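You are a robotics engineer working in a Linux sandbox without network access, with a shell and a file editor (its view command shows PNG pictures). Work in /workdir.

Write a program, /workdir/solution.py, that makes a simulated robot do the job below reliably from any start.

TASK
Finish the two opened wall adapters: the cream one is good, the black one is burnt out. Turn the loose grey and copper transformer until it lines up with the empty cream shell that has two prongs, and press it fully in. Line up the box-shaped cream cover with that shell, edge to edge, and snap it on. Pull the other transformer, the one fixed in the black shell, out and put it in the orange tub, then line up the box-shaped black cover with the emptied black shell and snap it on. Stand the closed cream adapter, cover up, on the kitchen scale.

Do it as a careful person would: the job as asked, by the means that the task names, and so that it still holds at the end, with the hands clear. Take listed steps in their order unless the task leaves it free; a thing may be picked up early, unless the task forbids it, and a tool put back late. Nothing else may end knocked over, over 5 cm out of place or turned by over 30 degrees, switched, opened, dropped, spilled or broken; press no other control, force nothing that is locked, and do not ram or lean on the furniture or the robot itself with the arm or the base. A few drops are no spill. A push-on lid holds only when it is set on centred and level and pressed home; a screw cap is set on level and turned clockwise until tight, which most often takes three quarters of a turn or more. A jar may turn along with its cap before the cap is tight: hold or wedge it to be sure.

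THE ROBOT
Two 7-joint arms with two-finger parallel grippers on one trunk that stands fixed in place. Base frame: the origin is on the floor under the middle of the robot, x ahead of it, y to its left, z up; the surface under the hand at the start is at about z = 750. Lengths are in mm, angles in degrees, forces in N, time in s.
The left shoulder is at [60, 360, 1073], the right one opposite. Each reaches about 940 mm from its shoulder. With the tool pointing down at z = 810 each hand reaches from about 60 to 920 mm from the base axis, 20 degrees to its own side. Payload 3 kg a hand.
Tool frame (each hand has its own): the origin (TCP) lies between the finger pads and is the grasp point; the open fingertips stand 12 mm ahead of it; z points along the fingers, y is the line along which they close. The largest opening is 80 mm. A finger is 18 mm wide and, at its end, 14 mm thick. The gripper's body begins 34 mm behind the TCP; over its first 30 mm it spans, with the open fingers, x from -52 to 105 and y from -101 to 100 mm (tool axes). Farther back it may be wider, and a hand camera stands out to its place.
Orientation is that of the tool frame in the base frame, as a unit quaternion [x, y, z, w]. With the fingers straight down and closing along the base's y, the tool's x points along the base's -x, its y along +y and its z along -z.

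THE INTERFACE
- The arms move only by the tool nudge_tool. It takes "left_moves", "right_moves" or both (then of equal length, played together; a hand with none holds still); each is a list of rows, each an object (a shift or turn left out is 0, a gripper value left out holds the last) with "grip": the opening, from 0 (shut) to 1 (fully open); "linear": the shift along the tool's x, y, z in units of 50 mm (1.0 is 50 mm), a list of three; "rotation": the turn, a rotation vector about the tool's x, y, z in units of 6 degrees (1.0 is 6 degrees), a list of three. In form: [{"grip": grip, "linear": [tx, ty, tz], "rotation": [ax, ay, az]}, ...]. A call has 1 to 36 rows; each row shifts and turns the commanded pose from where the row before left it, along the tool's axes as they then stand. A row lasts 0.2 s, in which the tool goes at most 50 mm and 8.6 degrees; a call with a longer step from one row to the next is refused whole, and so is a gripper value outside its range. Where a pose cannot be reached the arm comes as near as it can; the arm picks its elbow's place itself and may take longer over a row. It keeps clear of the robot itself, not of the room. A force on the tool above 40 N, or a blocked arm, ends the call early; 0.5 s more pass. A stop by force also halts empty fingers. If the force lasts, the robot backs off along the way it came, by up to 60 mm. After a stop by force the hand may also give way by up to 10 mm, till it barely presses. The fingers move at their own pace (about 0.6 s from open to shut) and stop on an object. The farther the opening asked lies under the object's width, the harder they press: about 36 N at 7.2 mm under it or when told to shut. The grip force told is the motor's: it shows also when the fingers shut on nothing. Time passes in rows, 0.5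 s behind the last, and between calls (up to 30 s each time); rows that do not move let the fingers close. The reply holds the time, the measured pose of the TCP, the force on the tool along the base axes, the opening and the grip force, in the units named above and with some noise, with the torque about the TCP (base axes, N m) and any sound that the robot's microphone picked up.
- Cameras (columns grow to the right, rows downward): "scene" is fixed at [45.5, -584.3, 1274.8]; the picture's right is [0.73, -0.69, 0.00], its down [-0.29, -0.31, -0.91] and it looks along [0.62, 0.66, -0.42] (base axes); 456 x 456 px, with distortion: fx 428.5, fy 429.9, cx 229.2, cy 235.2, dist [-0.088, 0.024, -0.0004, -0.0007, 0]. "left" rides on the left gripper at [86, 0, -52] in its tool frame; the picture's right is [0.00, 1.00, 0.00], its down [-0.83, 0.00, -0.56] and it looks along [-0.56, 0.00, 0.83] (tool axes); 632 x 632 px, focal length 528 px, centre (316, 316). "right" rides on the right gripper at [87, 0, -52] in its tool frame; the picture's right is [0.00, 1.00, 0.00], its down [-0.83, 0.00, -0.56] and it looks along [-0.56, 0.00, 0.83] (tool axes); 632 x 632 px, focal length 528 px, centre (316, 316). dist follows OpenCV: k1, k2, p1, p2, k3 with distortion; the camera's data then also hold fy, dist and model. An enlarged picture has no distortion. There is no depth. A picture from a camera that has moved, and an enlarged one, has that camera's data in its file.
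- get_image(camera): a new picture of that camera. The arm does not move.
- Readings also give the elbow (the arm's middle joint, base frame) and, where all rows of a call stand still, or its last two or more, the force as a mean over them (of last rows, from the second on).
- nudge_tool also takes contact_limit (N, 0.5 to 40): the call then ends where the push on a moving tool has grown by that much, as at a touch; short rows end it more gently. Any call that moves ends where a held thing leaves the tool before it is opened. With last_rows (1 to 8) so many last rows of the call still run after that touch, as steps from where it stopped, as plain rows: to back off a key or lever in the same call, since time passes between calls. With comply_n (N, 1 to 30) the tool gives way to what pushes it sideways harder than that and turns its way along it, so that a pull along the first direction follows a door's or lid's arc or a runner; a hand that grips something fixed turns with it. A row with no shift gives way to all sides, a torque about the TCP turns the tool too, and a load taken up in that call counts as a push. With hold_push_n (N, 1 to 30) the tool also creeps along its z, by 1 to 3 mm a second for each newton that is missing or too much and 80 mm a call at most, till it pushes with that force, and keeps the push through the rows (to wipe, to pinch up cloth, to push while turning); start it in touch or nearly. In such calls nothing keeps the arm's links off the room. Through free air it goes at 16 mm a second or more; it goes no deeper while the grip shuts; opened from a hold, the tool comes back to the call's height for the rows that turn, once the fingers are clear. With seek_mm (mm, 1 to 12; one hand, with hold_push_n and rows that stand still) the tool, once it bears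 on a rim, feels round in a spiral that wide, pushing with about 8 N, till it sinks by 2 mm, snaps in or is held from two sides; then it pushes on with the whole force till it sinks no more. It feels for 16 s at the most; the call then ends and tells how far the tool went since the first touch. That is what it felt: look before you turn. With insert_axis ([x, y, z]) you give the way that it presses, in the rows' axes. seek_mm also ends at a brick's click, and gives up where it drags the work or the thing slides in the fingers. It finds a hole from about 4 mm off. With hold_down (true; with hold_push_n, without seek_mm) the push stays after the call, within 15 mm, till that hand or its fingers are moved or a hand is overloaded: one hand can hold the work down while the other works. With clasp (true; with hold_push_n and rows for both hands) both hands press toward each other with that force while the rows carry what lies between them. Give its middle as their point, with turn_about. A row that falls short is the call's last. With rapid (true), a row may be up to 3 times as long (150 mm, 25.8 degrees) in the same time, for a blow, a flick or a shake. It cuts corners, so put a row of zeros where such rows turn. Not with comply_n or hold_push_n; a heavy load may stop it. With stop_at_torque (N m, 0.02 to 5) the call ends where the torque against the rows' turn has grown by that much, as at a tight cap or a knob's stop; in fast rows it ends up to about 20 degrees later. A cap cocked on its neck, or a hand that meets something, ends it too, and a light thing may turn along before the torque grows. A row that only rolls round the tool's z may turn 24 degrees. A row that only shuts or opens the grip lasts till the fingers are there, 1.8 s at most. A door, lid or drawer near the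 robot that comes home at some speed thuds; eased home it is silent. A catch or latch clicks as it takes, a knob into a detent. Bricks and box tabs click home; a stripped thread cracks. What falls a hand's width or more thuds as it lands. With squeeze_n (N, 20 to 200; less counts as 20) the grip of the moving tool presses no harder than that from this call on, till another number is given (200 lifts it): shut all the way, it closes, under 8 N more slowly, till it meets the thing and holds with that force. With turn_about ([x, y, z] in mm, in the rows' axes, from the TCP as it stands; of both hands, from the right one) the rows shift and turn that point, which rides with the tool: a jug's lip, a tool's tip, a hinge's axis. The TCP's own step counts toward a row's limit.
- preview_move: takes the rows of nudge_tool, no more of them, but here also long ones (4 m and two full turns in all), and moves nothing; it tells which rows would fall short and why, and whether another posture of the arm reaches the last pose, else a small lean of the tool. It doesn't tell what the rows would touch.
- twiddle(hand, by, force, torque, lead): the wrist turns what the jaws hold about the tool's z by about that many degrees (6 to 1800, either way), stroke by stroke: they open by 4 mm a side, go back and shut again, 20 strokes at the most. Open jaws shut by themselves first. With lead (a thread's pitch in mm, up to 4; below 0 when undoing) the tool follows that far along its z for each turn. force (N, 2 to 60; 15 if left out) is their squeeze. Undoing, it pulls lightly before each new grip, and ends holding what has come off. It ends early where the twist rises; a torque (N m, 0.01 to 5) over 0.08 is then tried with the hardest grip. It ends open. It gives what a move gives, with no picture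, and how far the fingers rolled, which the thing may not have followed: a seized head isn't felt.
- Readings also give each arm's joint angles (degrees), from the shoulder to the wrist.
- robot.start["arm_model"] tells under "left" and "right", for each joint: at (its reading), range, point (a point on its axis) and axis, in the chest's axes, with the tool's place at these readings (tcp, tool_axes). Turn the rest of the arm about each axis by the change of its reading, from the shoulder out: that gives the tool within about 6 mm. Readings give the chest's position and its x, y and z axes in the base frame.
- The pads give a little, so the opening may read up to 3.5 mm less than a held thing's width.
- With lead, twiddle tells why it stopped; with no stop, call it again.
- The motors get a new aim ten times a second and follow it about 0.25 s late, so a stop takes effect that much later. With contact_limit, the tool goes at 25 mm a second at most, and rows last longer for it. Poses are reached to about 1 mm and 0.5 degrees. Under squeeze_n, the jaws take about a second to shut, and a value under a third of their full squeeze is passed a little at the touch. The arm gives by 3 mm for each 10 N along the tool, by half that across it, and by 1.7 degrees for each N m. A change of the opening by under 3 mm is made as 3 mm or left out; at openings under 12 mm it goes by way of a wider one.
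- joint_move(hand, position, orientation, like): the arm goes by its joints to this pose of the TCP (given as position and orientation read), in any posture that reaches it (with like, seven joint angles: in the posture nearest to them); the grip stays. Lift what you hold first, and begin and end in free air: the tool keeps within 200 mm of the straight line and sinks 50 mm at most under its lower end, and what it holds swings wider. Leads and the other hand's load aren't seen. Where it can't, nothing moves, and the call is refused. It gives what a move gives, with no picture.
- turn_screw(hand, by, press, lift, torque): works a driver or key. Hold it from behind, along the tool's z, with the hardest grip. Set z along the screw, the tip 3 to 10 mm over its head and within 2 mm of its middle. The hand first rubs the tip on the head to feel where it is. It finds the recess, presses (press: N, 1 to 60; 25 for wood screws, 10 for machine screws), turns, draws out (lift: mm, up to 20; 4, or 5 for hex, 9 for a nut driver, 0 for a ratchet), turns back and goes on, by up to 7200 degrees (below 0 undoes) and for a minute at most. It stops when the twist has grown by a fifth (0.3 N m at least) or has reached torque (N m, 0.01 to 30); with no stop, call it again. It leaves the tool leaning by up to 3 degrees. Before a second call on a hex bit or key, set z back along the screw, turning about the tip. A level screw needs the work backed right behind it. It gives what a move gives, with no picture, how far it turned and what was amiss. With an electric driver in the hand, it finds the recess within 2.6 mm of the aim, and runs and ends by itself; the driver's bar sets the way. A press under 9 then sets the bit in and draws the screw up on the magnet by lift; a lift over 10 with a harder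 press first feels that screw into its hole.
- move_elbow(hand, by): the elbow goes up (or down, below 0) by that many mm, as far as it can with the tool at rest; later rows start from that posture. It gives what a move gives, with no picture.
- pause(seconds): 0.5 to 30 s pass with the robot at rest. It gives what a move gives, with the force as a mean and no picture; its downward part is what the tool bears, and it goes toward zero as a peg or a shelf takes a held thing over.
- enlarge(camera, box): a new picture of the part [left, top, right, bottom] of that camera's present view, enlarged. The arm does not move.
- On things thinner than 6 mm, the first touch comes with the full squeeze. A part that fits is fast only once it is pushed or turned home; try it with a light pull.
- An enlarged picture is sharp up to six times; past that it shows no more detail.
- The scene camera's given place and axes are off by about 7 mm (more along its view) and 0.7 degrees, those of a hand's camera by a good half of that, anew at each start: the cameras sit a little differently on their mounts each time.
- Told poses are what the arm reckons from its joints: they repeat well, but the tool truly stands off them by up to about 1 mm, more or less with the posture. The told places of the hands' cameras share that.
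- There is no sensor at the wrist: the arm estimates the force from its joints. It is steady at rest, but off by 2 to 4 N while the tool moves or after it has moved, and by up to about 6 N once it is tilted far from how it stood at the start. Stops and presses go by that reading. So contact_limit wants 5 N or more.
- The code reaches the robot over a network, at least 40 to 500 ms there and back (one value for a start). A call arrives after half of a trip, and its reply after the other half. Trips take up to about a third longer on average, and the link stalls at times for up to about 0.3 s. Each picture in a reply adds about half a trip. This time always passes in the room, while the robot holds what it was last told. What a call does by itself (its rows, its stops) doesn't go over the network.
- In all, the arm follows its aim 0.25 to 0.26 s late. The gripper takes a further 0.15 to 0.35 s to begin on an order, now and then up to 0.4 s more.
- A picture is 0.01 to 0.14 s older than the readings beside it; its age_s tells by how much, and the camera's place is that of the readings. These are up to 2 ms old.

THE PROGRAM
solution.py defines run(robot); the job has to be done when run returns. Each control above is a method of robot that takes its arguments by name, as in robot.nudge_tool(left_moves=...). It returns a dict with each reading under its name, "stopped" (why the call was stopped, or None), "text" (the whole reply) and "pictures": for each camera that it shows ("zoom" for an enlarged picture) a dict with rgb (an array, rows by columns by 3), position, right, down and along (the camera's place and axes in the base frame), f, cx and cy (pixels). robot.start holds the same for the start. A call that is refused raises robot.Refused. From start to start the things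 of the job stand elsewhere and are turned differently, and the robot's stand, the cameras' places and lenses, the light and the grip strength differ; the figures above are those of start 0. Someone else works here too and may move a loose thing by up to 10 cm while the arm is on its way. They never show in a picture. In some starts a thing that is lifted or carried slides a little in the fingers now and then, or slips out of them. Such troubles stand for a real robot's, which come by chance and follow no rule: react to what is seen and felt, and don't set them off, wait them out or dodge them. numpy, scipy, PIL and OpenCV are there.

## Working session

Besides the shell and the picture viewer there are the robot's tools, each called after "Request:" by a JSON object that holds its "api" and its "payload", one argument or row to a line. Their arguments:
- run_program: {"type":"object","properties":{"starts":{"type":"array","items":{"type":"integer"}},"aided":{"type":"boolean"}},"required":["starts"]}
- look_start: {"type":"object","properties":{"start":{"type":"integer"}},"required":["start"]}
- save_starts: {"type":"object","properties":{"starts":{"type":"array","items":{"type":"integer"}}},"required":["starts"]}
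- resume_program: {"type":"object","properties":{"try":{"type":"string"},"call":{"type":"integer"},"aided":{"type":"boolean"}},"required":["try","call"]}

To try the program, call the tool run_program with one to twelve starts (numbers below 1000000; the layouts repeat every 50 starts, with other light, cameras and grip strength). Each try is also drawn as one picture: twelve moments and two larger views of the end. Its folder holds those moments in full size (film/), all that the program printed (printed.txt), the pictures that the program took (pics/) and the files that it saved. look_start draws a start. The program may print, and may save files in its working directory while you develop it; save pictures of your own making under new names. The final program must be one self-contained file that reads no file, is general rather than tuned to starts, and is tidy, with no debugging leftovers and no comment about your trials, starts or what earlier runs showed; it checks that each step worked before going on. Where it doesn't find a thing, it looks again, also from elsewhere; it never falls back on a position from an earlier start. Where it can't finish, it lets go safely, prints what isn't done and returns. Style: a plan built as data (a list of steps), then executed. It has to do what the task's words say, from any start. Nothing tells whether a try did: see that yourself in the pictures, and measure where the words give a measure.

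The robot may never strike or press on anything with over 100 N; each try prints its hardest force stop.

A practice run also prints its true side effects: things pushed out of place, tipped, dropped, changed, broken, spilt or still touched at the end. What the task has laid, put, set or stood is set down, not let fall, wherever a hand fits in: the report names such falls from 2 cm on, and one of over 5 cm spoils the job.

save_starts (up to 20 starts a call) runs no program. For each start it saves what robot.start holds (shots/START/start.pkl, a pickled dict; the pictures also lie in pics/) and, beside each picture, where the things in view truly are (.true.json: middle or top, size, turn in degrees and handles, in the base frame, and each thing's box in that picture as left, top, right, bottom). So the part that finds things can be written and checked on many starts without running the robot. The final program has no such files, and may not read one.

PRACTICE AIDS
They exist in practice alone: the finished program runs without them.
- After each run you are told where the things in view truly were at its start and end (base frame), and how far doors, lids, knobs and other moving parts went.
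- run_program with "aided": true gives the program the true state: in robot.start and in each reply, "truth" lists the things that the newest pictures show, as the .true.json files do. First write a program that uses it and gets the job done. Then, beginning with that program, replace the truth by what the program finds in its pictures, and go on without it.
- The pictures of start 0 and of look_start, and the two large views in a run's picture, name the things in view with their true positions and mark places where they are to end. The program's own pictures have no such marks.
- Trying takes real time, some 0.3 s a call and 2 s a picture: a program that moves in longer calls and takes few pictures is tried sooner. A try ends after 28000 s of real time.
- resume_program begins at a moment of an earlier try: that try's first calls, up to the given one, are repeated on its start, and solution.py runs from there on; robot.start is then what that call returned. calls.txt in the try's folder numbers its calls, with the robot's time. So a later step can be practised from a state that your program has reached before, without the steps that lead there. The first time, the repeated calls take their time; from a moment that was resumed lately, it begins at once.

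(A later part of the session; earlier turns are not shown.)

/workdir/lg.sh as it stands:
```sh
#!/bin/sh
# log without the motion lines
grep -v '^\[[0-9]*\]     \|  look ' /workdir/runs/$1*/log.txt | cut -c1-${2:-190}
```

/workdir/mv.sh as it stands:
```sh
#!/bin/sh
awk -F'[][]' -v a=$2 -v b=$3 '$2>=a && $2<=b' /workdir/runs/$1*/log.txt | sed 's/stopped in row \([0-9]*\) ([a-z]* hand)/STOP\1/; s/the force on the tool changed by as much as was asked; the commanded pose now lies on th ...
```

Request:
{"api": "run_program", "payload": {
  "starts": [33,22,23,24,25,27,28,29,30,31,34,35],
  "aided": true
}}

```text
start 33: the program ran to its end; ended at 1000 s after 568 calls; force stops 0; side effects: none; picture: runs/033_start33/film.png
truly, at the start (base frame, mm): adapter transformer middle [479.0, -17.0, 769.0], turned 60.0 degrees; cream adapter shell top [499.0, -361.0, 753.0], turned 151.0 degrees; wall adapter middle [503.0, -371.0, 761.0], turned 151.0 degrees; adapter transformer middle [608.0, 23.0, 772.0], turned -90.0 degrees; copper tub middle [614.0, 322.0, 782.0], turned -177.0 degrees; wall adapter middle [607.0, 28.0, 761.0], turned -90.0 degrees; kitchen scale pan top [838.0, 50.0, 768.0], turned -90.0 degrees; adapter cover middle [600.0, 170.0, 765.0], turned -90.0 degrees; adapter cover middle [620.0, -370.0, 765.0], turned -90.0 degrees; small copper coil middle [645.0, 283.0, 760.0], turned -179.0 degrees; kitchen scale tare button middle [734.0, -5.0, 769.0], slid to -0.0 (shut 0.0, open 2.0); kitchen scale middle [820.0, 50.0, 759.0], turned -90.0 degrees
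truly, at the end (base frame, mm): cream adapter shell top [836.0, 50.0, 771.0], turned -121.0 degrees; wall adapter middle [845.0, 53.0, 779.0], turned -121.0 degrees; adapter transformer middle [611.0, 350.0, 773.0], turned 3.0 degrees; copper tub middle [614.0, 322.0, 782.0], turned -177.0 degrees; wall adapter middle [607.0, 28.0, 761.0], turned -89.0 degrees; kitchen scale pan top [838.0, 50.0, 768.0], turned -90.0 degrees
truly, parts that move: kitchen scale tare button slides from 0 (shut) to 2 (open) mm: -0 at the start, -0 to -0 on the way, -0 at the end
Trouble (snap the black cover on): the black cover could not be brought to its place.
Trouble (snap the black cover on): the black cover could not be brought to its place.
Trouble (snap the black cover on): the black cover could not be brought to its place.
Trouble (snap the black cover on): the black cover could not be brought to its place.
Trouble (snap the black cover on): the black cover could not be brought to its place.
All steps are done.
calls 568 pics 93 robot s 1000.1 real s 1182

start 22: the program ran to its end; ended at 395 s after 263 calls; force stops 0; side effects: none; picture: runs/033_start22/film.png
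truly, at the start (base frame, mm): adapter transformer middle [556.0, -231.0, 769.0], turned 71.0 degrees; cream adapter shell top [421.0, -163.0, 753.0], turned 139.0 degrees; wall adapter middle [423.0, -173.0, 761.0], turned 139.0 degrees; adapter transformer middle [558.0, 73.0, 772.0], turned -90.0 degrees; copper tub middle [780.0, 310.0, 782.0], turned -88.0 degrees; wall adapter middle [557.0, 78.0, 761.0], turned -90.0 degrees; kitchen scale pan top [788.0, 100.0, 768.0], turned -90.0 degrees; adapter cover middle [550.0, 220.0, 765.0], turned -90.0 degrees; adapter cover middle [570.0, -320.0, 765.0], turned -90.0 degrees; bundled power cord middle [718.0, -102.0, 763.0], turned -90.0 degrees; kitchen scale tare button middle [684.0, 45.0, 769.0], slid to -0.0 (shut 0.0, open 2.0); gold cable connector middle [823.0, -322.0, 756.0], turned -167.0 degrees; antenna cable end middle [860.0, -305.0, 761.0]; kitchen scale middle [770.0, 100.0, 759.0], turned -90.0 degrees; small copper coil middle [820.0, 340.0, 760.0], turned -90.0 degrees; antenna lead middle [907.0, -296.0, 774.0]
truly, at the end (base frame, mm): cream adapter shell top [789.0, 99.0, 771.0], turned -150.0 degrees; wall adapter middle [800.0, 98.0, 779.0], turned -150.0 degrees; adapter transformer middle [755.0, 316.0, 773.0], turned 2.0 degrees; copper tub middle [780.0, 310.0, 782.0], turned -88.0 degrees; wall adapter middle [557.0, 78.0, 761.0], turned -90.0 degrees; kitchen scale pan top [788.0, 100.0, 768.0], turned -90.0 degrees
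truly, parts that move: kitchen scale tare button slides from 0 (shut) to 2 (open) mm: -0 at the start, -0 to -0 on the way, -0 at the end
All steps are done.
calls 263 pics 56 robot s 395.4 real s 593

start 23: the program ran to its end; ended at 436 s after 278 calls; force stops 0; side effects: none; picture: runs/033_start23/film.png
truly, at the start (base frame, mm): adapter transformer middle [628.0, -238.0, 769.0], turned -47.0 degrees; cream adapter shell top [485.0, -307.0, 753.0], turned 143.0 degrees; wall adapter middle [487.0, -317.0, 761.0], turned 143.0 degrees; adapter transformer middle [608.0, 73.0, 772.0], turned -90.0 degrees; copper tub middle [830.0, 310.0, 782.0], turned -88.0 degrees; wall adapter middle [607.0, 78.0, 761.0], turned -90.0 degrees; kitchen scale pan top [838.0, 100.0, 768.0], turned -90.0 degrees; adapter cover middle [600.0, 220.0, 765.0], turned -90.0 degrees; kitchen scale tare button middle [734.0, 45.0, 769.0], slid to -0.0 (shut 0.0, open 2.0); adapter cover middle [620.0, -320.0, 765.0], turned -90.0 degrees; kitchen scale middle [820.0, 100.0, 759.0], turned -90.0 degrees; small copper coil middle [870.0, 340.0, 760.0], turned -90.0 degrees
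truly, at the end (base frame, mm): cream adapter shell top [839.0, 98.0, 771.0], turned -119.0 degrees; wall adapter middle [848.0, 102.0, 779.0], turned -119.0 degrees; adapter transformer middle [806.0, 314.0, 773.0], turned 2.0 degrees; copper tub middle [830.0, 310.0, 782.0], turned -88.0 degrees; wall adapter middle [606.0, 78.0, 761.0], turned -90.0 degrees; kitchen scale pan top [838.0, 100.0, 768.0], turned -90.0 degrees
truly, parts that move: kitchen scale tare button slides from 0 (shut) to 2 (open) mm: -0 at the start, -0 to -0 on the way, -0 at the end
All steps are done.
calls 278 pics 59 robot s 435.5 real s 653

start 24: the program ran to its end; ended at 442 s after 282 calls; force stops 0; side effects: none; picture: runs/033_start24/film.png
truly, at the start (base frame, mm): adapter transformer middle [681.0, -50.0, 769.0], turned 86.0 degrees; cream adapter shell top [513.0, -129.0, 753.0], turned 82.0 degrees; wall adapter middle [505.0, -136.0, 761.0], turned 82.0 degrees; adapter transformer middle [608.0, 73.0, 772.0], turned -90.0 degrees; copper tub middle [830.0, 310.0, 782.0], turned -88.0 degrees; wall adapter middle [607.0, 78.0, 761.0], turned -90.0 degrees; kitchen scale pan top [838.0, 100.0, 768.0], turned -90.0 degrees; adapter cover middle [600.0, 220.0, 765.0], turned -90.0 degrees; adapter cover middle [620.0, -320.0, 765.0], turned -90.0 degrees; bundled power cord middle [768.0, -103.0, 763.0], turned -90.0 degrees; kitchen scale tare button middle [734.0, 45.0, 769.0], slid to -0.0 (shut 0.0, open 2.0); cord strain relief middle [919.0, -47.0, 818.0], turned -81.0 degrees; power lead middle [864.0, -51.0, 767.0]; kitchen scale middle [820.0, 100.0, 759.0], turned -90.0 degrees; gold cable connector middle [873.0, -322.0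, 756.0], turned -167.0 degrees; inner power wire middle [956.0, -50.0, 820.0]
truly, at the end (base frame, mm): cream adapter shell top [838.0, 101.0, 771.0], turned 91.0 degrees; wall adapter middle [832.0, 93.0, 779.0], turned 91.0 degrees; adapter transformer middle [805.0, 316.0, 773.0], turned 2.0 degrees; copper tub middle [830.0, 310.0, 782.0], turned -88.0 degrees; wall adapter middle [607.0, 78.0, 761.0], turned -90.0 degrees; kitchen scale pan top [838.0, 100.0, 768.0], turned -90.0 degrees
truly, parts that move: kitchen scale tare button slides from 0 (shut) to 2 (open) mm: -0 at the start, -0 to -0 on the way, -0 at the end
Trouble (press the loose transformer into the cream shell): the fingers did not get hold of the loose transformer.
All steps are done.
calls 282 pics 60 robot s 442.0 real s 681

start 25: the program ran to its end; ended at 447 s after 261 calls; force stops 0; side effects: none; picture: runs/033_start25/film.png
truly, at the start (base frame, mm): adapter transformer middle [726.0, -228.0, 769.0], turned 38.0 degrees; cream adapter shell top [469.0, -187.0, 753.0], turned 120.0 degrees; wall adapter middle [467.0, -197.0, 761.0], turned 120.0 degrees; adapter transformer middle [608.0, 123.0, 772.0], turned -90.0 degrees; copper tub middle [830.0, 360.0, 782.0], turned -88.0 degrees; wall adapter middle [607.0, 128.0, 761.0], turned -90.0 degrees; kitchen scale pan top [838.0, 150.0, 768.0], turned -90.0 degrees; adapter cover middle [600.0, 270.0, 765.0], turned -90.0 degrees; adapter cover middle [620.0, -270.0, 765.0], turned -90.0 degrees; bundled power cord middle [768.0, -53.0, 763.0], turned -90.0 degrees; kitchen scale tare button middle [734.0, 95.0, 769.0], slid to -0.0 (shut 0.0, open 2.0); small copper coil middle [870.0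, 390.0, 760.0], turned -90.0 degrees; kitchen scale middle [820.0, 150.0, 759.0], turned -90.0 degrees; boards tub middle [834.0, 550.0, 782.0], turned -92.0 degrees; gold cable connector middle [873.0, -272.0, 756.0], turned -167.0 degrees
truly, at the end (base frame, mm): cream adapter shell top [838.0, 151.0, 771.0], turned -119.0 degrees; wall adapter middle [848.0, 155.0, 779.0], turned -119.0 degrees; adapter transformer middle [805.0, 367.0, 773.0], turned 2.0 degrees; copper tub middle [830.0, 360.0, 782.0], turned -88.0 degrees; wall adapter middle [607.0, 128.0, 761.0], turned -90.0 degrees
truly, parts that move: kitchen scale tare button slides from 0 (shut) to 2 (open) mm: -0 at the start, -0 to -0 on the way, -0 at the end
All steps are done.
calls 261 pics 57 robot s 446.4 real s 648

start 27: the program ran to its end; ended at 464 s after 281 calls; force stops 0; side effects: none; picture: runs/033_start27/film.png
truly, at the start (base frame, mm): adapter transformer middle [507.0, -228.0, 769.0], turned 145.0 degrees; cream adapter shell top [516.0, -59.0, 753.0], turned 168.0 degrees; wall adapter middle [523.0, -67.0, 761.0], turned 168.0 degrees; adapter transformer middle [608.0, 123.0, 772.0], turned -90.0 degrees; copper tub middle [830.0, 360.0, 782.0], turned -88.0 degrees; wall adapter middle [607.0, 128.0, 761.0], turned -90.0 degrees; kitchen scale pan top [838.0, 150.0, 768.0], turned -90.0 degrees; adapter cover middle [620.0, -270.0, 765.0], turned -90.0 degrees; adapter cover middle [600.0, 270.0, 765.0], turned -90.0 degrees; bundled power cord middle [768.0, -53.0, 763.0], turned -90.0 degrees; gold cable connector middle [873.0, -272.0, 756.0], turned -167.0 degrees; antenna cable end middle [910.0, -255.0, 761.0]; power lead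 middle [864.0, -1.0, 767.0]; small copper coil middle [870.0, 390.0, 760.0], turned -90.0 degrees; kitchen scale tare button middle [734.0, 95.0, 769.0], slid to -0.0 (shut 0.0, open 2.0); antenna lead middle [957.0, -246.0, 774.0]
truly, at the end (base frame, mm): cream adapter shell top [838.0, 148.0, 771.0], turned -121.0 degrees; wall adapter middle [847.0, 152.0, 779.0], turned -121.0 degrees; adapter transformer middle [805.0, 365.0, 773.0], turned 2.0 degrees; copper tub middle [830.0, 360.0, 782.0], turned -88.0 degrees; wall adapter middle [607.0, 129.0, 761.0], turned -90.0 degrees; kitchen scale pan top [838.0, 150.0, 768.0], turned -90.0 degrees
truly, parts that move: kitchen scale tare button slides from 0 (shut) to 2 (open) mm: -0 at the start, -0 to -0 on the way, -0 at the end
Trouble (put that transformer in the orange tub): the burnt transformer slipped out of the fingers.
All steps are done.
calls 281 pics 62 robot s 463.7 real s 670

start 28: the program ran to its end; ended at 513 s after 285 calls; force stops 0; side effects: none; picture: runs/033_start28/film.png
truly, at the start (base frame, mm): adapter transformer middle [675.0, -53.0, 769.0], turned 14.0 degrees; cream adapter shell top [595.0, -377.0, 753.0], turned -169.0 degrees; wall adapter middle [604.0, -382.0, 761.0], turned -169.0 degrees; adapter transformer middle [608.0, 123.0, 772.0], turned -90.0 degrees; copper tub middle [830.0, 360.0, 782.0], turned -88.0 degrees; wall adapter middle [607.0, 128.0, 761.0], turned -90.0 degrees; kitchen scale pan top [838.0, 150.0, 768.0], turned -90.0 degrees; adapter cover middle [600.0, 270.0, 765.0], turned -90.0 degrees; adapter cover middle [620.0, -270.0, 765.0], turned -90.0 degrees; kitchen scale tare button middle [734.0, 95.0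, 769.0], slid to -0.0 (shut 0.0, open 2.0); bundled power cord middle [768.0, -52.0, 763.0], turned -90.0 degrees; kitchen scale middle [820.0, 150.0, 759.0], turned -90.0 degrees
truly, at the end (base frame, mm): cream adapter shell top [840.0, 151.0, 771.0], turned -120.0 degrees; wall adapter middle [849.0, 155.0, 779.0], turned -120.0 degrees; adapter transformer middle [806.0, 367.0, 773.0], turned 2.0 degrees; copper tub middle [830.0, 360.0, 782.0], turned -88.0 degrees; wall adapter middle [607.0, 128.0, 761.0], turned -91.0 degrees; kitchen scale pan top [838.0, 150.0, 768.0], turned -90.0 degrees
truly, parts that move: kitchen scale tare button slides from 0 (shut) to 2 (open) mm: -0 at the start, -0 to -0 on the way, -0 at the end
All steps are done.
calls 285 pics 59 robot s 512.7 real s 753

start 29: the program ran to its end; ended at 881 s after 510 calls; force stops 0; side effects: none; picture: runs/033_start29/film.png
truly, at the start (base frame, mm): adapter transformer middle [583.0, -23.0, 769.0], turned 115.0 degrees; cream adapter shell top [437.0, -100.0, 753.0], turned -144.0 degrees; wall adapter middle [447.0, -101.0, 761.0], turned -144.0 degrees; adapter transformer middle [558.0, 123.0, 772.0], turned -90.0 degrees; copper tub middle [780.0, 360.0, 782.0], turned -88.0 degrees; wall adapter middle [557.0, 128.0, 761.0], turned -90.0 degrees; kitchen scale pan top [788.0, 150.0, 768.0], turned -90.0 degrees; adapter cover middle [570.0, -270.0, 765.0], turned -90.0 degrees; bundled power cord middle [718.0, -52.0, 763.0], turned -90.0 degrees; adapter cover middle [550.0, 270.0, 765.0], turned -90.0 degrees; gold cable connector middle [823.0, -272.0, 756.0], turned -167.0 degrees; kitchen scale tare button middle [684.0, 95.0,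 769.0], slid to -0.0 (shut 0.0, open 2.0); power lead middle [814.0, -1.0, 767.0]; antenna cable end middle [860.0, -255.0, 761.0]; cord strain relief middle [869.0, 3.0, 818.0], turned -81.0 degrees
truly, at the end (base frame, mm): cream adapter shell top [793.0, 142.0, 771.0], turned -105.0 degrees; wall adapter middle [801.0, 148.0, 779.0], turned -105.0 degrees; adapter transformer middle [755.0, 355.0, 773.0], turned 2.0 degrees; copper tub middle [780.0, 360.0, 782.0], turned -88.0 degrees; wall adapter middle [568.0, 114.0, 761.0], turned -91.0 degrees; kitchen scale pan top [788.0, 150.0, 768.0], turned -90.0 degrees
truly, parts that move: kitchen scale tare button slides from 0 (shut) to 2 (open) mm: -0 at the start, -0 to -0 on the way, -0 at the end
Trouble (snap the black cover on): the black cover could not be brought to its place.
Trouble (snap the black cover on): the black cover could not be brought to its place.
Trouble (snap the black cover on): the black cover did not snap home.
Trouble (snap the black cover on): the black cover does not come to rest at the right height.
Trouble (snap the black cover on): the black cover does not come to rest at the right height.
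Trouble (snap the black cover on): the black cover could not be brought to its place.
Trouble (stand the black adapter as it stood): the black adapter does not come to rest at the right height.
All steps are done.
calls 510 pics 111 robot s 880.4 real s 1221

start 30: the program ran to its end; ended at 386 s after 264 calls; force stops 0; side effects: none; picture: runs/033_start30/film.png
truly, at the start (base frame, mm): adapter transformer middle [453.0, -54.0, 769.0], turned -115.0 degrees; cream adapter shell top [577.0, -184.0, 753.0], turned -174.0 degrees; wall adapter middle [586.0, -190.0, 761.0], turned -174.0 degrees; adapter transformer middle [608.0, 73.0, 772.0], turned -90.0 degrees; copper tub middle [830.0, 310.0, 782.0], turned -88.0 degrees; wall adapter middle [607.0, 78.0, 761.0], turned -90.0 degrees; kitchen scale pan top [838.0, 100.0, 768.0], turned -90.0 degrees; adapter cover middle [600.0, 220.0, 765.0], turned -90.0 degrees; adapter cover middle [620.0, -320.0, 765.0], turned -90.0 degrees; kitchen scale tare button middle [734.0, 45.0, 769.0], slid to -0.0 (shut 0.0, open 2.0); kitchen scale middle [820.0, 100.0, 759.0], turned -90.0 degrees; small copper coil middle [870.0, 340.0, 760.0], turned -90.0 degrees; bundled power cord middle [768.0, -103.0, 763.0], turned -90.0 degrees; boards tub middle [834.0, 500.0, 782.0], turned -92.0 degrees
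truly, at the end (base frame, mm): cream adapter shell top [839.0, 101.0, 771.0], turned -119.0 degrees; wall adapter middle [848.0, 105.0, 779.0], turned -119.0 degrees; adapter transformer middle [806.0, 315.0, 773.0], turned 2.0 degrees; copper tub middle [830.0, 310.0, 782.0], turned -88.0 degrees; wall adapter middle [607.0, 79.0, 761.0], turned -89.0 degrees
truly, parts that move: kitchen scale tare button slides from 0 (shut) to 2 (open) mm: -0 at the start, -0 to -0 on the way, -0 at the end
All steps are done.
calls 264 pics 56 robot s 385.5 real s 608

start 31: the program ran to its end; ended at 726 s after 343 calls; force stops 0; side effects: none; picture: runs/033_start31/film.png
truly, at the start (base frame, mm): adapter transformer middle [546.0, -77.0, 769.0], turned -124.0 degrees; cream adapter shell top [473.0, -269.0, 753.0], turned 138.0 degrees; wall adapter middle [475.0, -279.0, 761.0], turned 138.0 degrees; adapter transformer middle [608.0, 73.0, 772.0], turned -90.0 degrees; copper tub middle [830.0, 310.0, 782.0], turned -88.0 degrees; wall adapter middle [607.0, 78.0, 761.0], turned -90.0 degrees; kitchen scale pan top [838.0, 100.0, 768.0], turned -90.0 degrees; adapter cover middle [600.0, 220.0, 765.0], turned -90.0 degrees; adapter cover middle [620.0, -320.0, 765.0], turned -90.0 degrees; kitchen scale tare button middle [734.0, 45.0, 769.0], slid to -0.0 (shut 0.0, open 2.0); kitchen scale middle [820.0, 100.0, 759.0], turned -90.0 degrees
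truly, at the end (base frame, mm): cream adapter shell top [836.0, 101.0, 771.0], turned -120.0 degrees; wall adapter middle [846.0, 104.0, 779.0], turned -120.0 degrees; adapter transformer middle [805.0, 316.0, 773.0], turned 2.0 degrees; copper tub middle [830.0, 310.0, 782.0], turned -88.0 degrees; wall adapter middle [608.0, 78.0, 761.0], turned -90.0 degrees
truly, parts that move: kitchen scale tare button slides from 0 (shut) to 2 (open) mm: -0 at the start, -0 to -0 on the way, -0 at the end
Trouble (find the things): the tub is not to be seen.
Trouble (find the things): the right hand did not get where it was sent (out of reach).
Trouble (find the things): the left hand did not get where it was sent (out of reach).
Trouble (press the loose transformer into the cream shell): the loose transformer slipped out of the fingers.
Trouble (put that transformer in the orange tub): the burnt transformer slipped out of the fingers.
All steps are done.
calls 343 pics 82 robot s 725.7 real s 923

start 34: the program ran to its end; ended at 371 s after 262 calls; force stops 1, the hardest at 40 N; side effects: none; picture: runs/033_start34/film.png
truly, at the start (base frame, mm): adapter transformer middle [589.0, -215.0, 769.0], turned 44.0 degrees; cream adapter shell top [411.0, -90.0, 753.0], turned -33.0 degrees; wall adapter middle [408.0, -80.0, 761.0], turned -33.0 degrees; adapter transformer middle [458.0, 123.0, 772.0], turned -90.0 degrees; copper tub middle [680.0, 360.0, 782.0], turned -88.0 degrees; wall adapter middle [457.0, 128.0, 761.0], turned -90.0 degrees; kitchen scale pan top [688.0, 150.0, 768.0], turned -90.0 degrees; kitchen scale middle [670.0, 150.0, 759.0], turned -90.0 degrees; kitchen scale tare button middle [584.0, 95.0, 769.0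], slid to -0.0 (shut 0.0, open 2.0); adapter cover middle [450.0, 270.0, 765.0], turned -90.0 degrees; small copper coil middle [720.0, 390.0, 760.0], turned -90.0 degrees; cord strain relief middle [769.0, 3.0, 818.0], turned -81.0 degrees; slim hard drive middle [894.0, 221.0, 788.0], turned 47.0 degrees; adapter cover middle [470.0, -270.0, 765.0], turned -90.0 degrees; inner power wire middle [806.0, 0.0, 820.0]; power lead middle [714.0, -1.0, 767.0]
truly, at the end (base frame, mm): cream adapter shell top [690.0, 150.0, 771.0], turned 0.0 degrees; wall adapter middle [682.0, 156.0, 779.0], turned 0.0 degrees; adapter transformer middle [655.0, 366.0, 773.0], turned 2.0 degrees; copper tub middle [680.0, 360.0, 782.0], turned -88.0 degrees; wall adapter middle [457.0, 129.0, 761.0], turned -90.0 degrees; kitchen scale pan top [688.0, 150.0, 768.0], turned -90.0 degrees; boards tub middle [684.0, 550.0, 782.0], turned -92.0 degrees; adapter cover middle [450.0, 121.0, 787.0], turned -89.0 degrees
truly, parts that move: kitchen scale tare button slides from 0 (shut) to 2 (open) mm: -0 at the start, -0 to -0 on the way, -0 at the end
All steps are done.
calls 262 pics 56 robot s 371.4 real s 587

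start 35: the program ran to its end; ended at 336 s after 121 calls; force stops 0; side effects: none; picture: runs/033_start35/film.png
truly, at the start (base frame, mm): adapter transformer middle [551.0, -96.0, 769.0], turned -99.0 degrees; cream adapter shell top [500.0, -254.0, 753.0], turned 85.0 degrees; wall adapter middle [493.0, -262.0, 761.0], turned 85.0 degrees; adapter transformer middle [608.0, 73.0, 772.0], turned -90.0 degrees; copper tub middle [830.0, 310.0, 782.0], turned -88.0 degrees; wall adapter middle [607.0, 78.0, 761.0], turned -90.0 degrees; kitchen scale pan top [838.0, 100.0, 768.0], turned -90.0 degrees; adapter cover middle [600.0, 220.0, 765.0], turned -90.0 degrees; adapter cover middle [620.0, -320.0, 765.0], turned -90.0 degrees; bundled power cord middle [768.0, -103.0, 763.0], turned -90.0 degrees; kitchen scale tare button middle [734.0, 45.0, 769.0], slid to -0.0 (shut 0.0, open 2.0)
truly, at the end (base frame, mm): adapter transformer middle [503.0, -243.0, 778.0], turned 139.0 degrees; cream adapter shell top [503.0, -242.0, 753.0], turned 89.0 degrees; wall adapter middle [496.0, -250.0, 761.0], turned 89.0 degrees; adapter transformer middle [608.0, 73.0, 772.0], turned -90.0 degrees; copper tub middle [830.0, 310.0, 782.0], turned -88.0 degrees; wall adapter middle [607.0, 78.0, 761.0], turned -90.0 degrees; kitchen scale pan top [838.0, 100.0, 768.0], turned -90.0 degrees; adapter cover middle [620.0, -320.0, 765.0], turned -90.0 degrees; adapter cover middle [600.0, 220.0, 765.0], turned -90.0 degrees
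truly, parts that move: kitchen scale tare button slides from 0 (shut) to 2 (open) mm: -0 at the start, -0 to -0 on the way, -0 at the end
Trouble (press the loose transformer into the cream shell): the loose transformer slipped out of the fingers.
Trouble (press the loose transformer into the cream shell): the right hand did not get where it was sent (out of reach).
Trouble (press the loose transformer into the cream shell): the left hand did not get where it was sent (out of reach).
Trouble (press the loose transformer into the cream shell): the fingers cannot get round the loose transformer.
Trouble (press the loose transformer into the cream shell): the fingers cannot get round the loose transformer.
Trouble (press the loose transformer into the cream shell): the fingers cannot get round the loose transformer.
Trouble (press the loose transformer into the cream shell): the fingers cannot get round the loose transformer.
Trouble (press the loose transformer into the cream shell): the fingers cannot get round the loose transformer.
Not done: press the loose transformer into the cream shell; snap the cream cover on; pull the transformer out of the black shell; put that transformer in the orange tub; snap the black cover on; stand the black adapter as it stood; stand the cream adapter on the scale; take the hands away.
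calls 121 pics 47 robot s 335.9 real s 618
```

```bash
cd /workdir; ./lg.sh 033_start33 150 | sed -n '/black cover on/,$p' | head -14;  ./mv.sh 033_start33 192 207 150; echo; ./lg.sh 033_start29 185 | head -70 | cut -c1-185
```

```text
[193] STEP snap the black cover on t 326.2 cpu 46
[202]   REC v044 black cover True (596.4 168.3 750.0 y-90.1 l0.0) moved 125.4 0.1 ERR(-0.3 -1.6 0.0 y-0.1) tilt0 0.01/1.0 0.06/1.0 0.02/1.0 -0.02/1.0 
[211]   REC v045 black cover True (595.7 167.9 750.0 y-89.9 l0.0) moved 129.2 0.2 ERR(-0.9 -1.3 0.0 y0.1) tilt0 -0.02/1.0 0.05/1.0 -0.02/1.0 -0.05/1.0
[220]   REC v046 black cover True (606.1 157.2 750.0 y-90.1 l0.0) moved 75.1 0.2 ERR(-1.2 -1.9 0.0 y-0.1) tilt0 -0.04/1.0 0.14/1.0 -0.01/1.0 -0.04/1.0
[229]   REC v047 black cover True (599.0 155.2 750.0 y-90.4 l0.0) moved 122.7 0.3 ERR(-1.2 -1.0 0.0 y0.6) tilt0 -0.04/1.0 0.04/1.0 -0.09/1.0 -0.05/1.0
[238]   REC v048 black cover True (600.8 153.3 750.0 y-90.5 l0.0) moved 87.4 0.1 ERR(-1.2 -1.2 0.0 y0.5) tilt0 0.05/1.0 0.08/1.0 0.06/1.0 -0.01/1.0 -0
[247]   REC v049 black cover True (604.4 148.9 750.0 y-90.7 l0.0) moved 84.3 0.2 ERR(-0.8 -1.6 0.0 y0.3) tilt0 0.06/1.0 0.09/1.0 0.06/1.0 -0.04/1.0 -0
[247] PRINT Trouble (snap the black cover on): the black cover could not be brought to its place.
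[247] STEP snap the black cover on t 430.4 cpu 53
[256]   REC v050 black cover True (599.7 147.3 750.0 y-90.8 l0.0) moved 125.1 0.1 ERR(-1.3 -1.3 0.0 y0.2) tilt0 -0.07/1.0 0.06/1.0 -0.09/1.0 -0.07/1.0
[265]   REC v051 black cover True (594.8 149.9 750.0 y-90.6 l0.0) moved 126.5 0.1 ERR(-5.9 -1.3 0.0 y0.4) tilt0 -0.04/1.0 0.06/1.0 -0.09/1.0 -0.05/1.0
[274]   REC v052 black cover True (593.1 149.3 750.0 y-90.6 l0.0) moved 128.3 0.1 ERR(-6.2 -2.0 0.0 y0.4) tilt0 -0.06/1.0 0.01/1.0 0.01/1.0 0.06/1.0 0
[283]   REC v053 black cover True (591.6 149.4 750.0 y-90.4 l0.0) moved 128.7 0.1 ERR(-6.4 -1.5 0.0 y0.6) tilt0 -0.05/1.0 0.00/1.0 0.01/1.0 0.07/1.0 0
[292]   REC v054 black cover True (587.1 147.4 750.0 y-90.1 l0.0) moved 125.0 0.4 ERR(-6.4 -0.9 0.0 y-0.1) tilt0 -0.05/1.0 0.01/1.0 0.01/1.0 0.04/1.0 
[192]     l 5  (611.5 298.6 1040.1 y-93.6 l30.2) F [0.7, 0.0, 1.9] w 79.9 j7 -93.3 
[193]   look left v043
[193]   REC v043 tub True (612.6 322.9 750.0 y3.3 l0.0) moved 1.3 0.0 ERR(1.4 -1.0 0.0 y-179.7) tilt0 0.88/1.0 0.84/1.0 0.1s
[193] STEP snap the black cover on t 326.2 cpu 46
[194]     l 7  (599.8 170.4 817.8 y-90.1 l0.4) F [-0.8, -1.0, 1.3] w 79.9 j7 -101.0 
[195]     l 1  (599.8 170.5 817.8 y-90.1 l0.4) F [-0.6, -1.3, 1.1] w 0.0 j7 -101.1 
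[196]     l 1  (601.0 170.7 800.4 y-90.2 l0.2) F [0.6, -0.1, 0.7] w 0.0 j7 -102.6 
[197]     l 8 6 (600.3 170.5 791.7 y-90.2 l0.2) F [-0.1, 0.3, 1.4] w 0.0 j7 -103.1 ["STOP6: touch"]
[198]     l 22  (507.3 78.7 791.8 y-90.2 l0.3) F [0.9, -1.0, 1.5] w 0.0 j7 -92.3 
[199]     l 2  (506.9 78.5 856.0 y-90.2 l0.2) F [0.6, 0.3, 0.5] w 0.0 j7 -85.8 
[200]     l 1  (507.2 78.7 856.2 y-90.2 l0.2) F [0.5, 0.1, 0.8] w 79.5 j7 -85.8 
[201]     l 5  (507.0 56.3 1040.3 y-92.3 l29.9) F [1.5, -0.1, 0.6] w 79.5 j7 -66.1 
[202]   look left v044
[202]   REC v044 black cover True (596.4 168.3 750.0 y-90.1 l0.0) moved 125.4 0.1 ERR(-0.3 -1.6 0.0 y-0.1) tilt0 0.01/1.0 0.06/1.0 0.02/1.0 -0.02/1.0 
[203]     l 7  (596.1 167.7 817.9 y-90.0 l0.2) F [0.2, -2.1, 1.9] w 79.5 j7 -99.5 
[204]     l 1  (596.1 168.1 817.7 y-90.0 l0.1) F [-0.3, -2.0, 1.2] w 0.0 j7 -99.5 
[205]     l 1  (596.9 168.7 800.6 y-89.9 l0.2) F [0.8, -0.9, 2.1] w 0.0 j7 -100.8 
[206]     l 9 6 (596.1 168.0 791.7 y-89.8 l0.4) F [0.6, -0.9, 2.0] w 0.0 j7 -101.7 ["STOP7: touch"]
[207]     l 22  (502.9 76.5 791.8 y-90.0 l0.4) F [0.8, -0.7, 2.1] w 0.0 j7 -90.8 

[0] STEP find the things t 0 cpu 0
[18]   IDENT {'tub': '(786.2 370.0 750.0 y91.9 l0.0)', 'scale': '(776.7 161.9 750.0 y-90.0 l0.0)', 'open black adapter': '(552.0 130.6 750.0 y-89.8 l0.0)', 'loose transformer': '(591.3 
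[18]   IDENT {'black cover': '(551.7 282.6 750.0 y-89.8 l0.0)'} 29.1s
[18] STEP check the left camera t 23.0 cpu 33
[20]   REC v009 black cover True (555.3 279.3 750.0 y-90.2 l0.0) moved 4.9 0.5 ERR(-9.3 5.3 0.0 y-0.2) tilt0 0.77/1.0 0.67/1.0 0.3s
[32]   CAL 6 [ -1.7 -15.3   6.4] [-2.79 -0.92  0.02] (552.2 273.4 750.0 y-90.0 l0.0) misfit 0.54
[32] STEP check the right camera t 72.6 cpu 34
[35]   REC v016 cream cover True (568.1 -269.7 750.0 y-90.3 l0.0) moved 2.5 0.0 ERR(-0.3 -1.9 0.0 y-0.3) tilt0 0.90/1.0 0.75/1.0 0.3s
[47]   CAL 6 [-1.1  2.9 -5.1] [ 0.32 -0.19 -0.19] (570.2 -270.1 750.0 y-90.0 l0.0) misfit 0.30
[47] STEP map the bench t 102.8 cpu 34
[47] STEP press the loose transformer into the cream shell t 102.8 cpu 36
[50]   REC v023 loose transformer True (589.1 -16.9 750.0 y-65.3 l0.0) moved 10.2 178.8 ERR(-0.0 -0.1 0.0 y179.7) tilt0 0.54/0.9 0.79/0.9 0.1s
[53]   REC v024 loose transformer True (589.3 -16.9 750.0 y114.9 l0.0) moved 0.2 179.8 ERR(-0.1 -0.3 0.0 y-0.1) tilt0 0.67/0.9 0.85/0.9 0.1s
[56]   REC v025 loose transformer True (588.5 -17.2 750.0 y114.7 l0.0) moved 0.8 0.2 ERR(-0.1 0.5 0.0 y-0.3) tilt0 0.86/0.9 0.76/0.9 0.2s
[63]   LOAD v026 loose transformer change [ 1.1 -0.1 -0.1] [ 0.4 -2.2 -0.2] ERR(0.5 0.0 -0.2 y0.1) tilt2 0.67/0.9 0.67/0.9 0.55/0.9 0.38/0.9 0.66/0.9 0.54/0.9 0.21/0.9 0.67/0.9 0.11/0.9
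[63]   REC v026 cream shell True (436.8 -100.1 750.0 y-143.6 l0.0) moved 0.8 0.0 ERR(-0.3 -0.2 0.0 y0.4) tilt0 0.81/0.8 0.68/0.8 0.43/0.8 0.52/0.7 0.57/0.7 0.50/0.8 0.81/0.8 0.56/0.7 0.
[65]   LOAD v027 loose transformer change [ 0.1  0.8 -0.1] [-0. -0.  0.] ERR(0.5 0.5 -1.1 y0.6) tilt0 0.72/0.9
[72]   REC v028 loose transformer True (436.3 -99.4 753.0 y-144.0 l0.0) moved 0.8 0.4 ERR(0.5 -0.2 -1.0 y0.0) tilt0 0.76/0.9 0.56/0.9 0.1s
[86]   REC v029 open cream adapter True (438.0 -100.5 750.0 y-143.6 l0.0) moved 1.4 0.1 ERR(0.4 1.1 0.0 y0.4) tilt0 0.86/0.9 0.72/0.9 0.1s
[86] STEP snap the cream cover on t 166.6 cpu 39
[89]   REC v030 cream cover True (570.1 -270.0 750.0 y-90.0 l0.0) moved 0.3 0.1 ERR(-0.0 0.1 0.0 y-0.0) tilt0 0.93/1.0 0.71/1.0 0.1s
[96]   LOAD v031 cream cover change [-0.1 -0.3  0.5] [-0.3  0.1  0.2] ERR(0.4 -0.2 -0.3 y-0.2) tilt0 0.84/0.8 0.85/0.8 0.58/0.7 0.60/0.9 0.61/0.8 0.60/0.8 0.78/0.8 0.58/0.9 0.58/0.8 0.5
[96]   REC v031 open cream adapter True (437.2 -100.0 750.0 y-143.6 l0.0) moved 1.0 0.1 ERR(0.8 0.2 0.0 y0.4) tilt0 0.80/0.7 0.61/0.7 0.1s
[98]   LOAD v032 cream cover change [ 0.3  0.2 -0.5] [ 0.1 -0.1 -0. ] ERR(-0.1 -0.2 -0.5 y0.3) tilt0 0.85/0.8 0.86/0.8 0.83/0.8 0.63/0.9 0.63/0.8 0.63/0.7 0.41/0.7 0.59/0.9 0.59/0.8 0.5
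[105]   REC v033 cream cover True (436.9 -99.3 772.0 y-143.7 l0.0) moved 0.8 0.1 ERR(-0.4 -0.6 -1.0 y0.3) tilt0 0.85/1.0 0.61/1.0 0.43/1.0 0.49/1.0 0.55/1.0 0.60/1.0 0.85/1.0 0.59/1.0 0
[117]   REC v034 cream adapter True (437.6 -100.6 750.0 y-143.7 l0.0) moved 0.9 0.0 ERR(0.7 0.8 0.0 y-0.7) tilt0 0.96/0.9 0.65/0.9 0.2s
[117] STEP pull the transformer out of the black shell t 208.8 cpu 43
[120]   REC v035 open black adapter True (554.8 118.0 750.0 y-90.1 l0.0) moved 7.8 0.9 ERR(2.0 4.3 0.0 y-0.1) tilt0 0.76/0.9 0.68/0.9 0.1s
[123]   REC v036 open black adapter True (543.4 125.6 750.0 y-91.5 l0.0) moved 13.7 1.4 ERR(-5.6 -7.1 0.0 y-1.5) tilt0 0.47/0.9 0.44/0.9 0.27/0.9 0.62/0.9 0.65/0.9 0.25/0.9 0.46/0.9 0.4
[126]   REC v037 open black adapter True (544.4 124.9 750.0 y-90.5 l0.0) moved 1.2 1.0 ERR(-4.9 -6.1 0.0 y-0.5) tilt0 0.63/0.9 0.56/0.9 0.20/0.9 0.39/0.9 0.19/0.9 0.26/0.9 0.66/0.9 0.26
[133]   LOAD v038 open black adapter change [-0. -0.  0.] [0. 0. 0.] ERR(-0.0 -6.1 -0.4 y0.6) tilt0 0.33/0.9 0.43/0.9 0.42/0.9 0.35/0.9 0.43/0.8 0.33/0.7 0.38/0.7 0.40/0.9 0.39/0.9 0.25
[140]   REC v039 open black adapter True (552.6 122.0 750.0 y-56.1 l0.0) moved 4.5 1.1 ERR(-5.4 -5.5 0.0 y-1.1) tilt0 0.64/0.9 0.55/0.9 0.31/0.9 0.52/0.9 0.26/0.9 0.25/0.9 0.64/0.9 0.65
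[144]   REC v040 open black adapter True (559.1 121.0 750.0 y-55.3 l0.0) moved 6.6 0.9 ERR(-0.9 -0.8 0.0 y-0.3) tilt0 0.59/0.9 0.56/0.9 0.29/0.9 0.22/1.0 0.25/1.0 0.44/0.9 0.60/0.9 0.29
[173]   REC v041 burnt transformer True (560.5 118.7 753.0 y-55.3 l0.1) moved 6.8 0.4 ERR(0.0 6.5 -1.0 y-0.3) tilt0 0.82/0.9 0.73/0.9 0.2s
[173] STEP put that transformer in the orange tub t 297.5 cpu 51
[175]   REC v042 tub True (779.0 355.5 750.0 y-88.3 l0.0) moved 16.1 179.8 ERR(4.4 -1.1 0.0 y-0.3) tilt0 0.48/1.0 0.70/1.0 0.67/1.0 0.45/1.0 0.45/1.0 0.69/1.0 0.48/1.0 0.41/1.0 0.41/1.0
[178]   REC v043 burnt transformer True (563.3 116.4 753.0 y-54.9 l0.1) moved 3.6 0.5 ERR(3.5 7.5 -1.0 y0.1) tilt0 0.71/0.9 0.60/0.9 0.18/0.9 0.32/0.9 0.23/0.9 0.36/0.9 0.71/0.9 0.27/0.
[186]   LOAD v044 burnt transformer change [0. 0. 0.] [-0. -0. -0.] ERR(-0.1 7.7 -0.7 y0.6) tilt3 0.38/0.8 0.48/0.8 0.47/0.9 0.39/0.8 0.49/0.7 0.40/0.5 0.34/0.8 0.34/0.9 0.43/0.8 0.38/0
[193]   REC v045 burnt transformer True (761.6 356.0 754.0 y1.4 l0.0) moved 4.7 0.3 ERR(3.6 8.7 0.0 y-0.6) tilt0 0.62/0.9 0.54/0.9 0.26/0.9 0.31/0.9 0.21/0.9 0.35/0.9 0.62/0.9 0.35/0.9 
[196]   REC v046 tub True (779.1 355.3 750.0 y-88.3 l0.0) moved 0.3 0.0 ERR(4.7 -1.1 0.0 y-0.3) tilt0 0.67/1.0 0.64/1.0 0.34/1.0 0.45/1.0 0.33/1.0 0.52/1.0 0.67/1.0 0.47/1.0 0.28/1.0 0.
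[196] STEP snap the black cover on t 337.5 cpu 55
[199]   REC v047 black cover True (541.5 274.2 750.0 y-90.0 l0.0) moved 21.1 0.4 ERR(-4.2 -8.5 0.0 y-0.0) tilt0 0.11/1.0 0.35/1.0 0.33/1.0 0.50/1.0 0.44/1.0 0.10/1.0 0.11/1.0 0.09/1.0 0
[202]   REC v048 black cover True (541.1 276.4 750.0 y-90.3 l0.0) moved 2.3 0.2 ERR(-6.4 -8.9 0.0 y-0.3) tilt0 0.72/1.0 0.57/1.0 0.2s
[209]   LOAD v049 black cover change [ 0.4 -6.7  7.4] [ 2.3 -1.  -0.7] ERR(-0.3 -15.6 6.8 y-0.5) tilt1 0.44/0.6 0.44/0.7 0.47/0.5 0.56/0.6 0.51/0.5 0.48/0.5 0.10/0.4 0.47/0.7 0.19/0.7 0
[209]   REC v049 black shell True (555.7 121.1 750.0 y-54.0 l0.1) moved 3.9 1.7 ERR(-4.0 -5.1 0.0 y1.0) tilt0 0.55/0.9 0.57/0.9 0.37/0.9 0.54/0.9 0.43/0.9 0.16/0.9 0.58/0.9 0.53/0.9 0.0
[209] PRINT Trouble (snap the black cover on): the black cover could not be brought to its place.
[209] STEP snap the black cover on t 357.4 cpu 60
[217]   REC v050 black shell False (555.7 121.1 750.0 y-54.0 l0.1) moved 0.0 0.0 ERR(-4.0 -5.1 0.0 y1.0) tilt0 0.16/0.9 0.14/0.9 0.17/0.9 0.14/0.9 0.18/0.9 0.16/0.9 0.16/0.9 0.11/0.9 0.
[217]   ANY [50, 51] black cover True (590.0 142.5 771.6 y-55.8 l0.0) side 0 lean 0 propped False ERR(-0.7 5.3 -0.4 y0.2) tilt0 0.85/1.0 0.85/1.0 0.83/1.0 0.83/1.0 0.76/1.0 flat ['0.83/
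[219]   ANY [52] black cover True (589.6 145.2 770.1 y-55.8 l3.6) side 0 lean 4 propped True ERR(-3.1 6.4 -1.9 y0.2) tilt0 0.82/1.0 0.82/1.0 0.82/1.0 0.82/1.0 0.80/1.0 flat ['0.61/1.0']
[222]   REC v053 black cover True (591.1 137.8 768.3 y-56.4 l2.9) moved 7.8 3.8 ERR(3.9 3.5 -3.7 y-0.4) tilt0 0.85/1.0 0.59/1.0 0.1s
[229]   LOAD v054 black cover change [0.4 8.5 8.6] [-2.9 -1.7  0.5] ERR(-0.2 14.0 5.9 y1.5) tilt2 0.46/0.6 0.50/0.7 0.45/0.5 0.48/0.7 0.45/0.6 0.46/0.5 0.16/0.4 0.42/0.7 0.32/0.7 0.48/0
[229]   REC v054 black shell True (566.5 121.9 750.0 y-54.3 l0.1) moved 10.8 0.3 ERR(1.5 4.2 0.0 y0.7) tilt0 0.51/0.8 0.48/0.9 0.36/0.8 0.31/0.8 0.10/0.8 0.40/0.8 0.51/0.8 0.25/0.9 0.44
[229] PRINT Trouble (snap the black cover on): the black cover could not be brought to its place.
[229] STEP snap the black cover on t 404.1 cpu 77
[237]   REC v055 black shell True (557.7 115.5 750.0 y-55.0 l0.1) moved 10.9 0.7 ERR(0.9 -6.1 0.0 y0.0) tilt0 0.35/0.9 0.35/0.9 0.52/0.9 0.53/0.9 0.31/0.9 0.32/0.9 0.35/0.9 0.30/0.9 0.0
[237]   ANY [55, 56] black cover True (528.7 91.6 744.9 y-60.2 l16.9) side 0 lean 17 propped True TRUE [([529.0, 106.0, 782.0], -58.0, 20)] mid [528.9  96.  759.3] 0.81/1.0 0.79/1.0 0.7
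[239]   ANY [57] black cover True (534.7 112.6 764.2 y-54.1 l19.9) side 0 lean 20 propped True TRUE [([529.0, 106.0, 782.0], -58.0, 20)] mid [529.6 113.6 778.3] 0.86/1.0 0.85/1.0 0.79/1
[242]   REC v058 black cover True (539.5 102.9 765.0 y-55.8 l17.9) moved 10.9 2.5 TRUE [([529.0, 106.0, 782.0], -58.0, 20)] mid [535.  103.8 779.3] 0.58/1.0 0.46/1.0 0.45/1.0 0.44/1.0 0
[245]   REC v059 black cover True (539.6 103.1 765.0 y-55.7 l17.7) moved 0.2 0.2 TRUE [([529.0, 106.0, 782.0], -58.0, 20)] mid [535.1 104.  779.3] 0.84/1.0 0.65/1.0 0.1s
[253]   LOAD v060 black cover change [2.  4.4 0.4] [ 0.3  0.6 -0.4] ERR(2.7 9.7 -3.3 y-1.2) tilt3 0.61/0.6 0.63/0.6 0.53/0.5 0.66/0.6 0.61/0.5 0.51/0.4 0.01/0.1 0.60/0.7 0.57/0.6 0.51/0
[255]   LOAD v061 black cover change [0.1 0.4 0.7] [ 0.   0.1 -0.3] ERR(2.4 9.5 -2.9 y-1.4) tilt2 0.70/0.5
[262]   REC v062 black cover True (462.7 18.2 750.0 y-60.0 l0.0) moved 3.2 0.0 ERR(5.0 10.6 0.0 y-1.0) tilt0 0.65/1.0 0.42/1.0 0.42/1.0 0.36/1.0 0.39/1.0 0.57/1.0 0.65/1.0 0.59/1.0 0.49
[265]   REC v063 black cover True (459.0 18.9 750.0 y-58.3 l0.0) moved 3.8 1.7 ERR(2.5 7.8 0.0 y0.7) tilt0 0.71/1.0 0.48/1.0 0.1s
[272]   LOAD v064 black cover change [-0.2  5.5  4.5] [-1.9  0.3 -0.3] ERR(-0.4 14.4 4.8 y-0.2) tilt0 0.46/0.7 0.55/0.5 0.41/0.6 0.50/0.6 0.57/0.5 0.49/0.4 0.68/0.1 0.43/0.7 0.38/0.7 0.
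[272]   REC v064 black shell True (571.3 115.8 750.0 y-55.6 l0.1) moved 13.6 0.7 ERR(4.8 5.1 0.0 y-1.6) tilt0 0.42/0.8 0.53/0.9 0.37/0.7 0.30/0.8 0.14/0.8 0.40/0.8 0.42/0.8 0.35/0.9 0.4
[274]   LOAD v065 black cover change [ 2.2 -2.8 -1.5] [-3.  -1.1  1. ] ERR(2.1 11.8 4.0 y1.2) tilt2 0.54/0.6 0.53/0.6 0.55/0.5 0.57/0.6 0.54/0.5 0.54/0.5 0.54/0.1 0.48/0.6 0.36/0.7 0.52
[274]   REC v065 black shell True (572.0 116.0 750.0 y-55.3 l0.1) moved 0.6 0.3 ERR(5.0 5.7 0.0 y-1.3) tilt0 0.63/0.8 0.56/0.9 0.45/0.8 0.56/0.8 0.40/0.8 0.43/0.8 0.63/0.8 0.47/0.9 0.19
[276]   LOAD v066 black cover change [ 1.2 -1.8 -2.1] [-0.3 -0.2  0.4] ERR(3.4 10.7 1.5 y1.3) tilt5 0.48/0.6 0.51/0.6 0.54/0.5 0.53/0.6 0.50/0.5 0.53/0.5 0.33/0.5 0.47/0.7 0.49/0.6 0.55
[283]   REC v067 black cover True (570.0 114.2 772.0 y-56.2 l0.1) moved 2.7 0.9 ERR(2.5 7.9 0.0 y0.8) tilt0 0.74/1.0 0.60/1.0 0.1s
```

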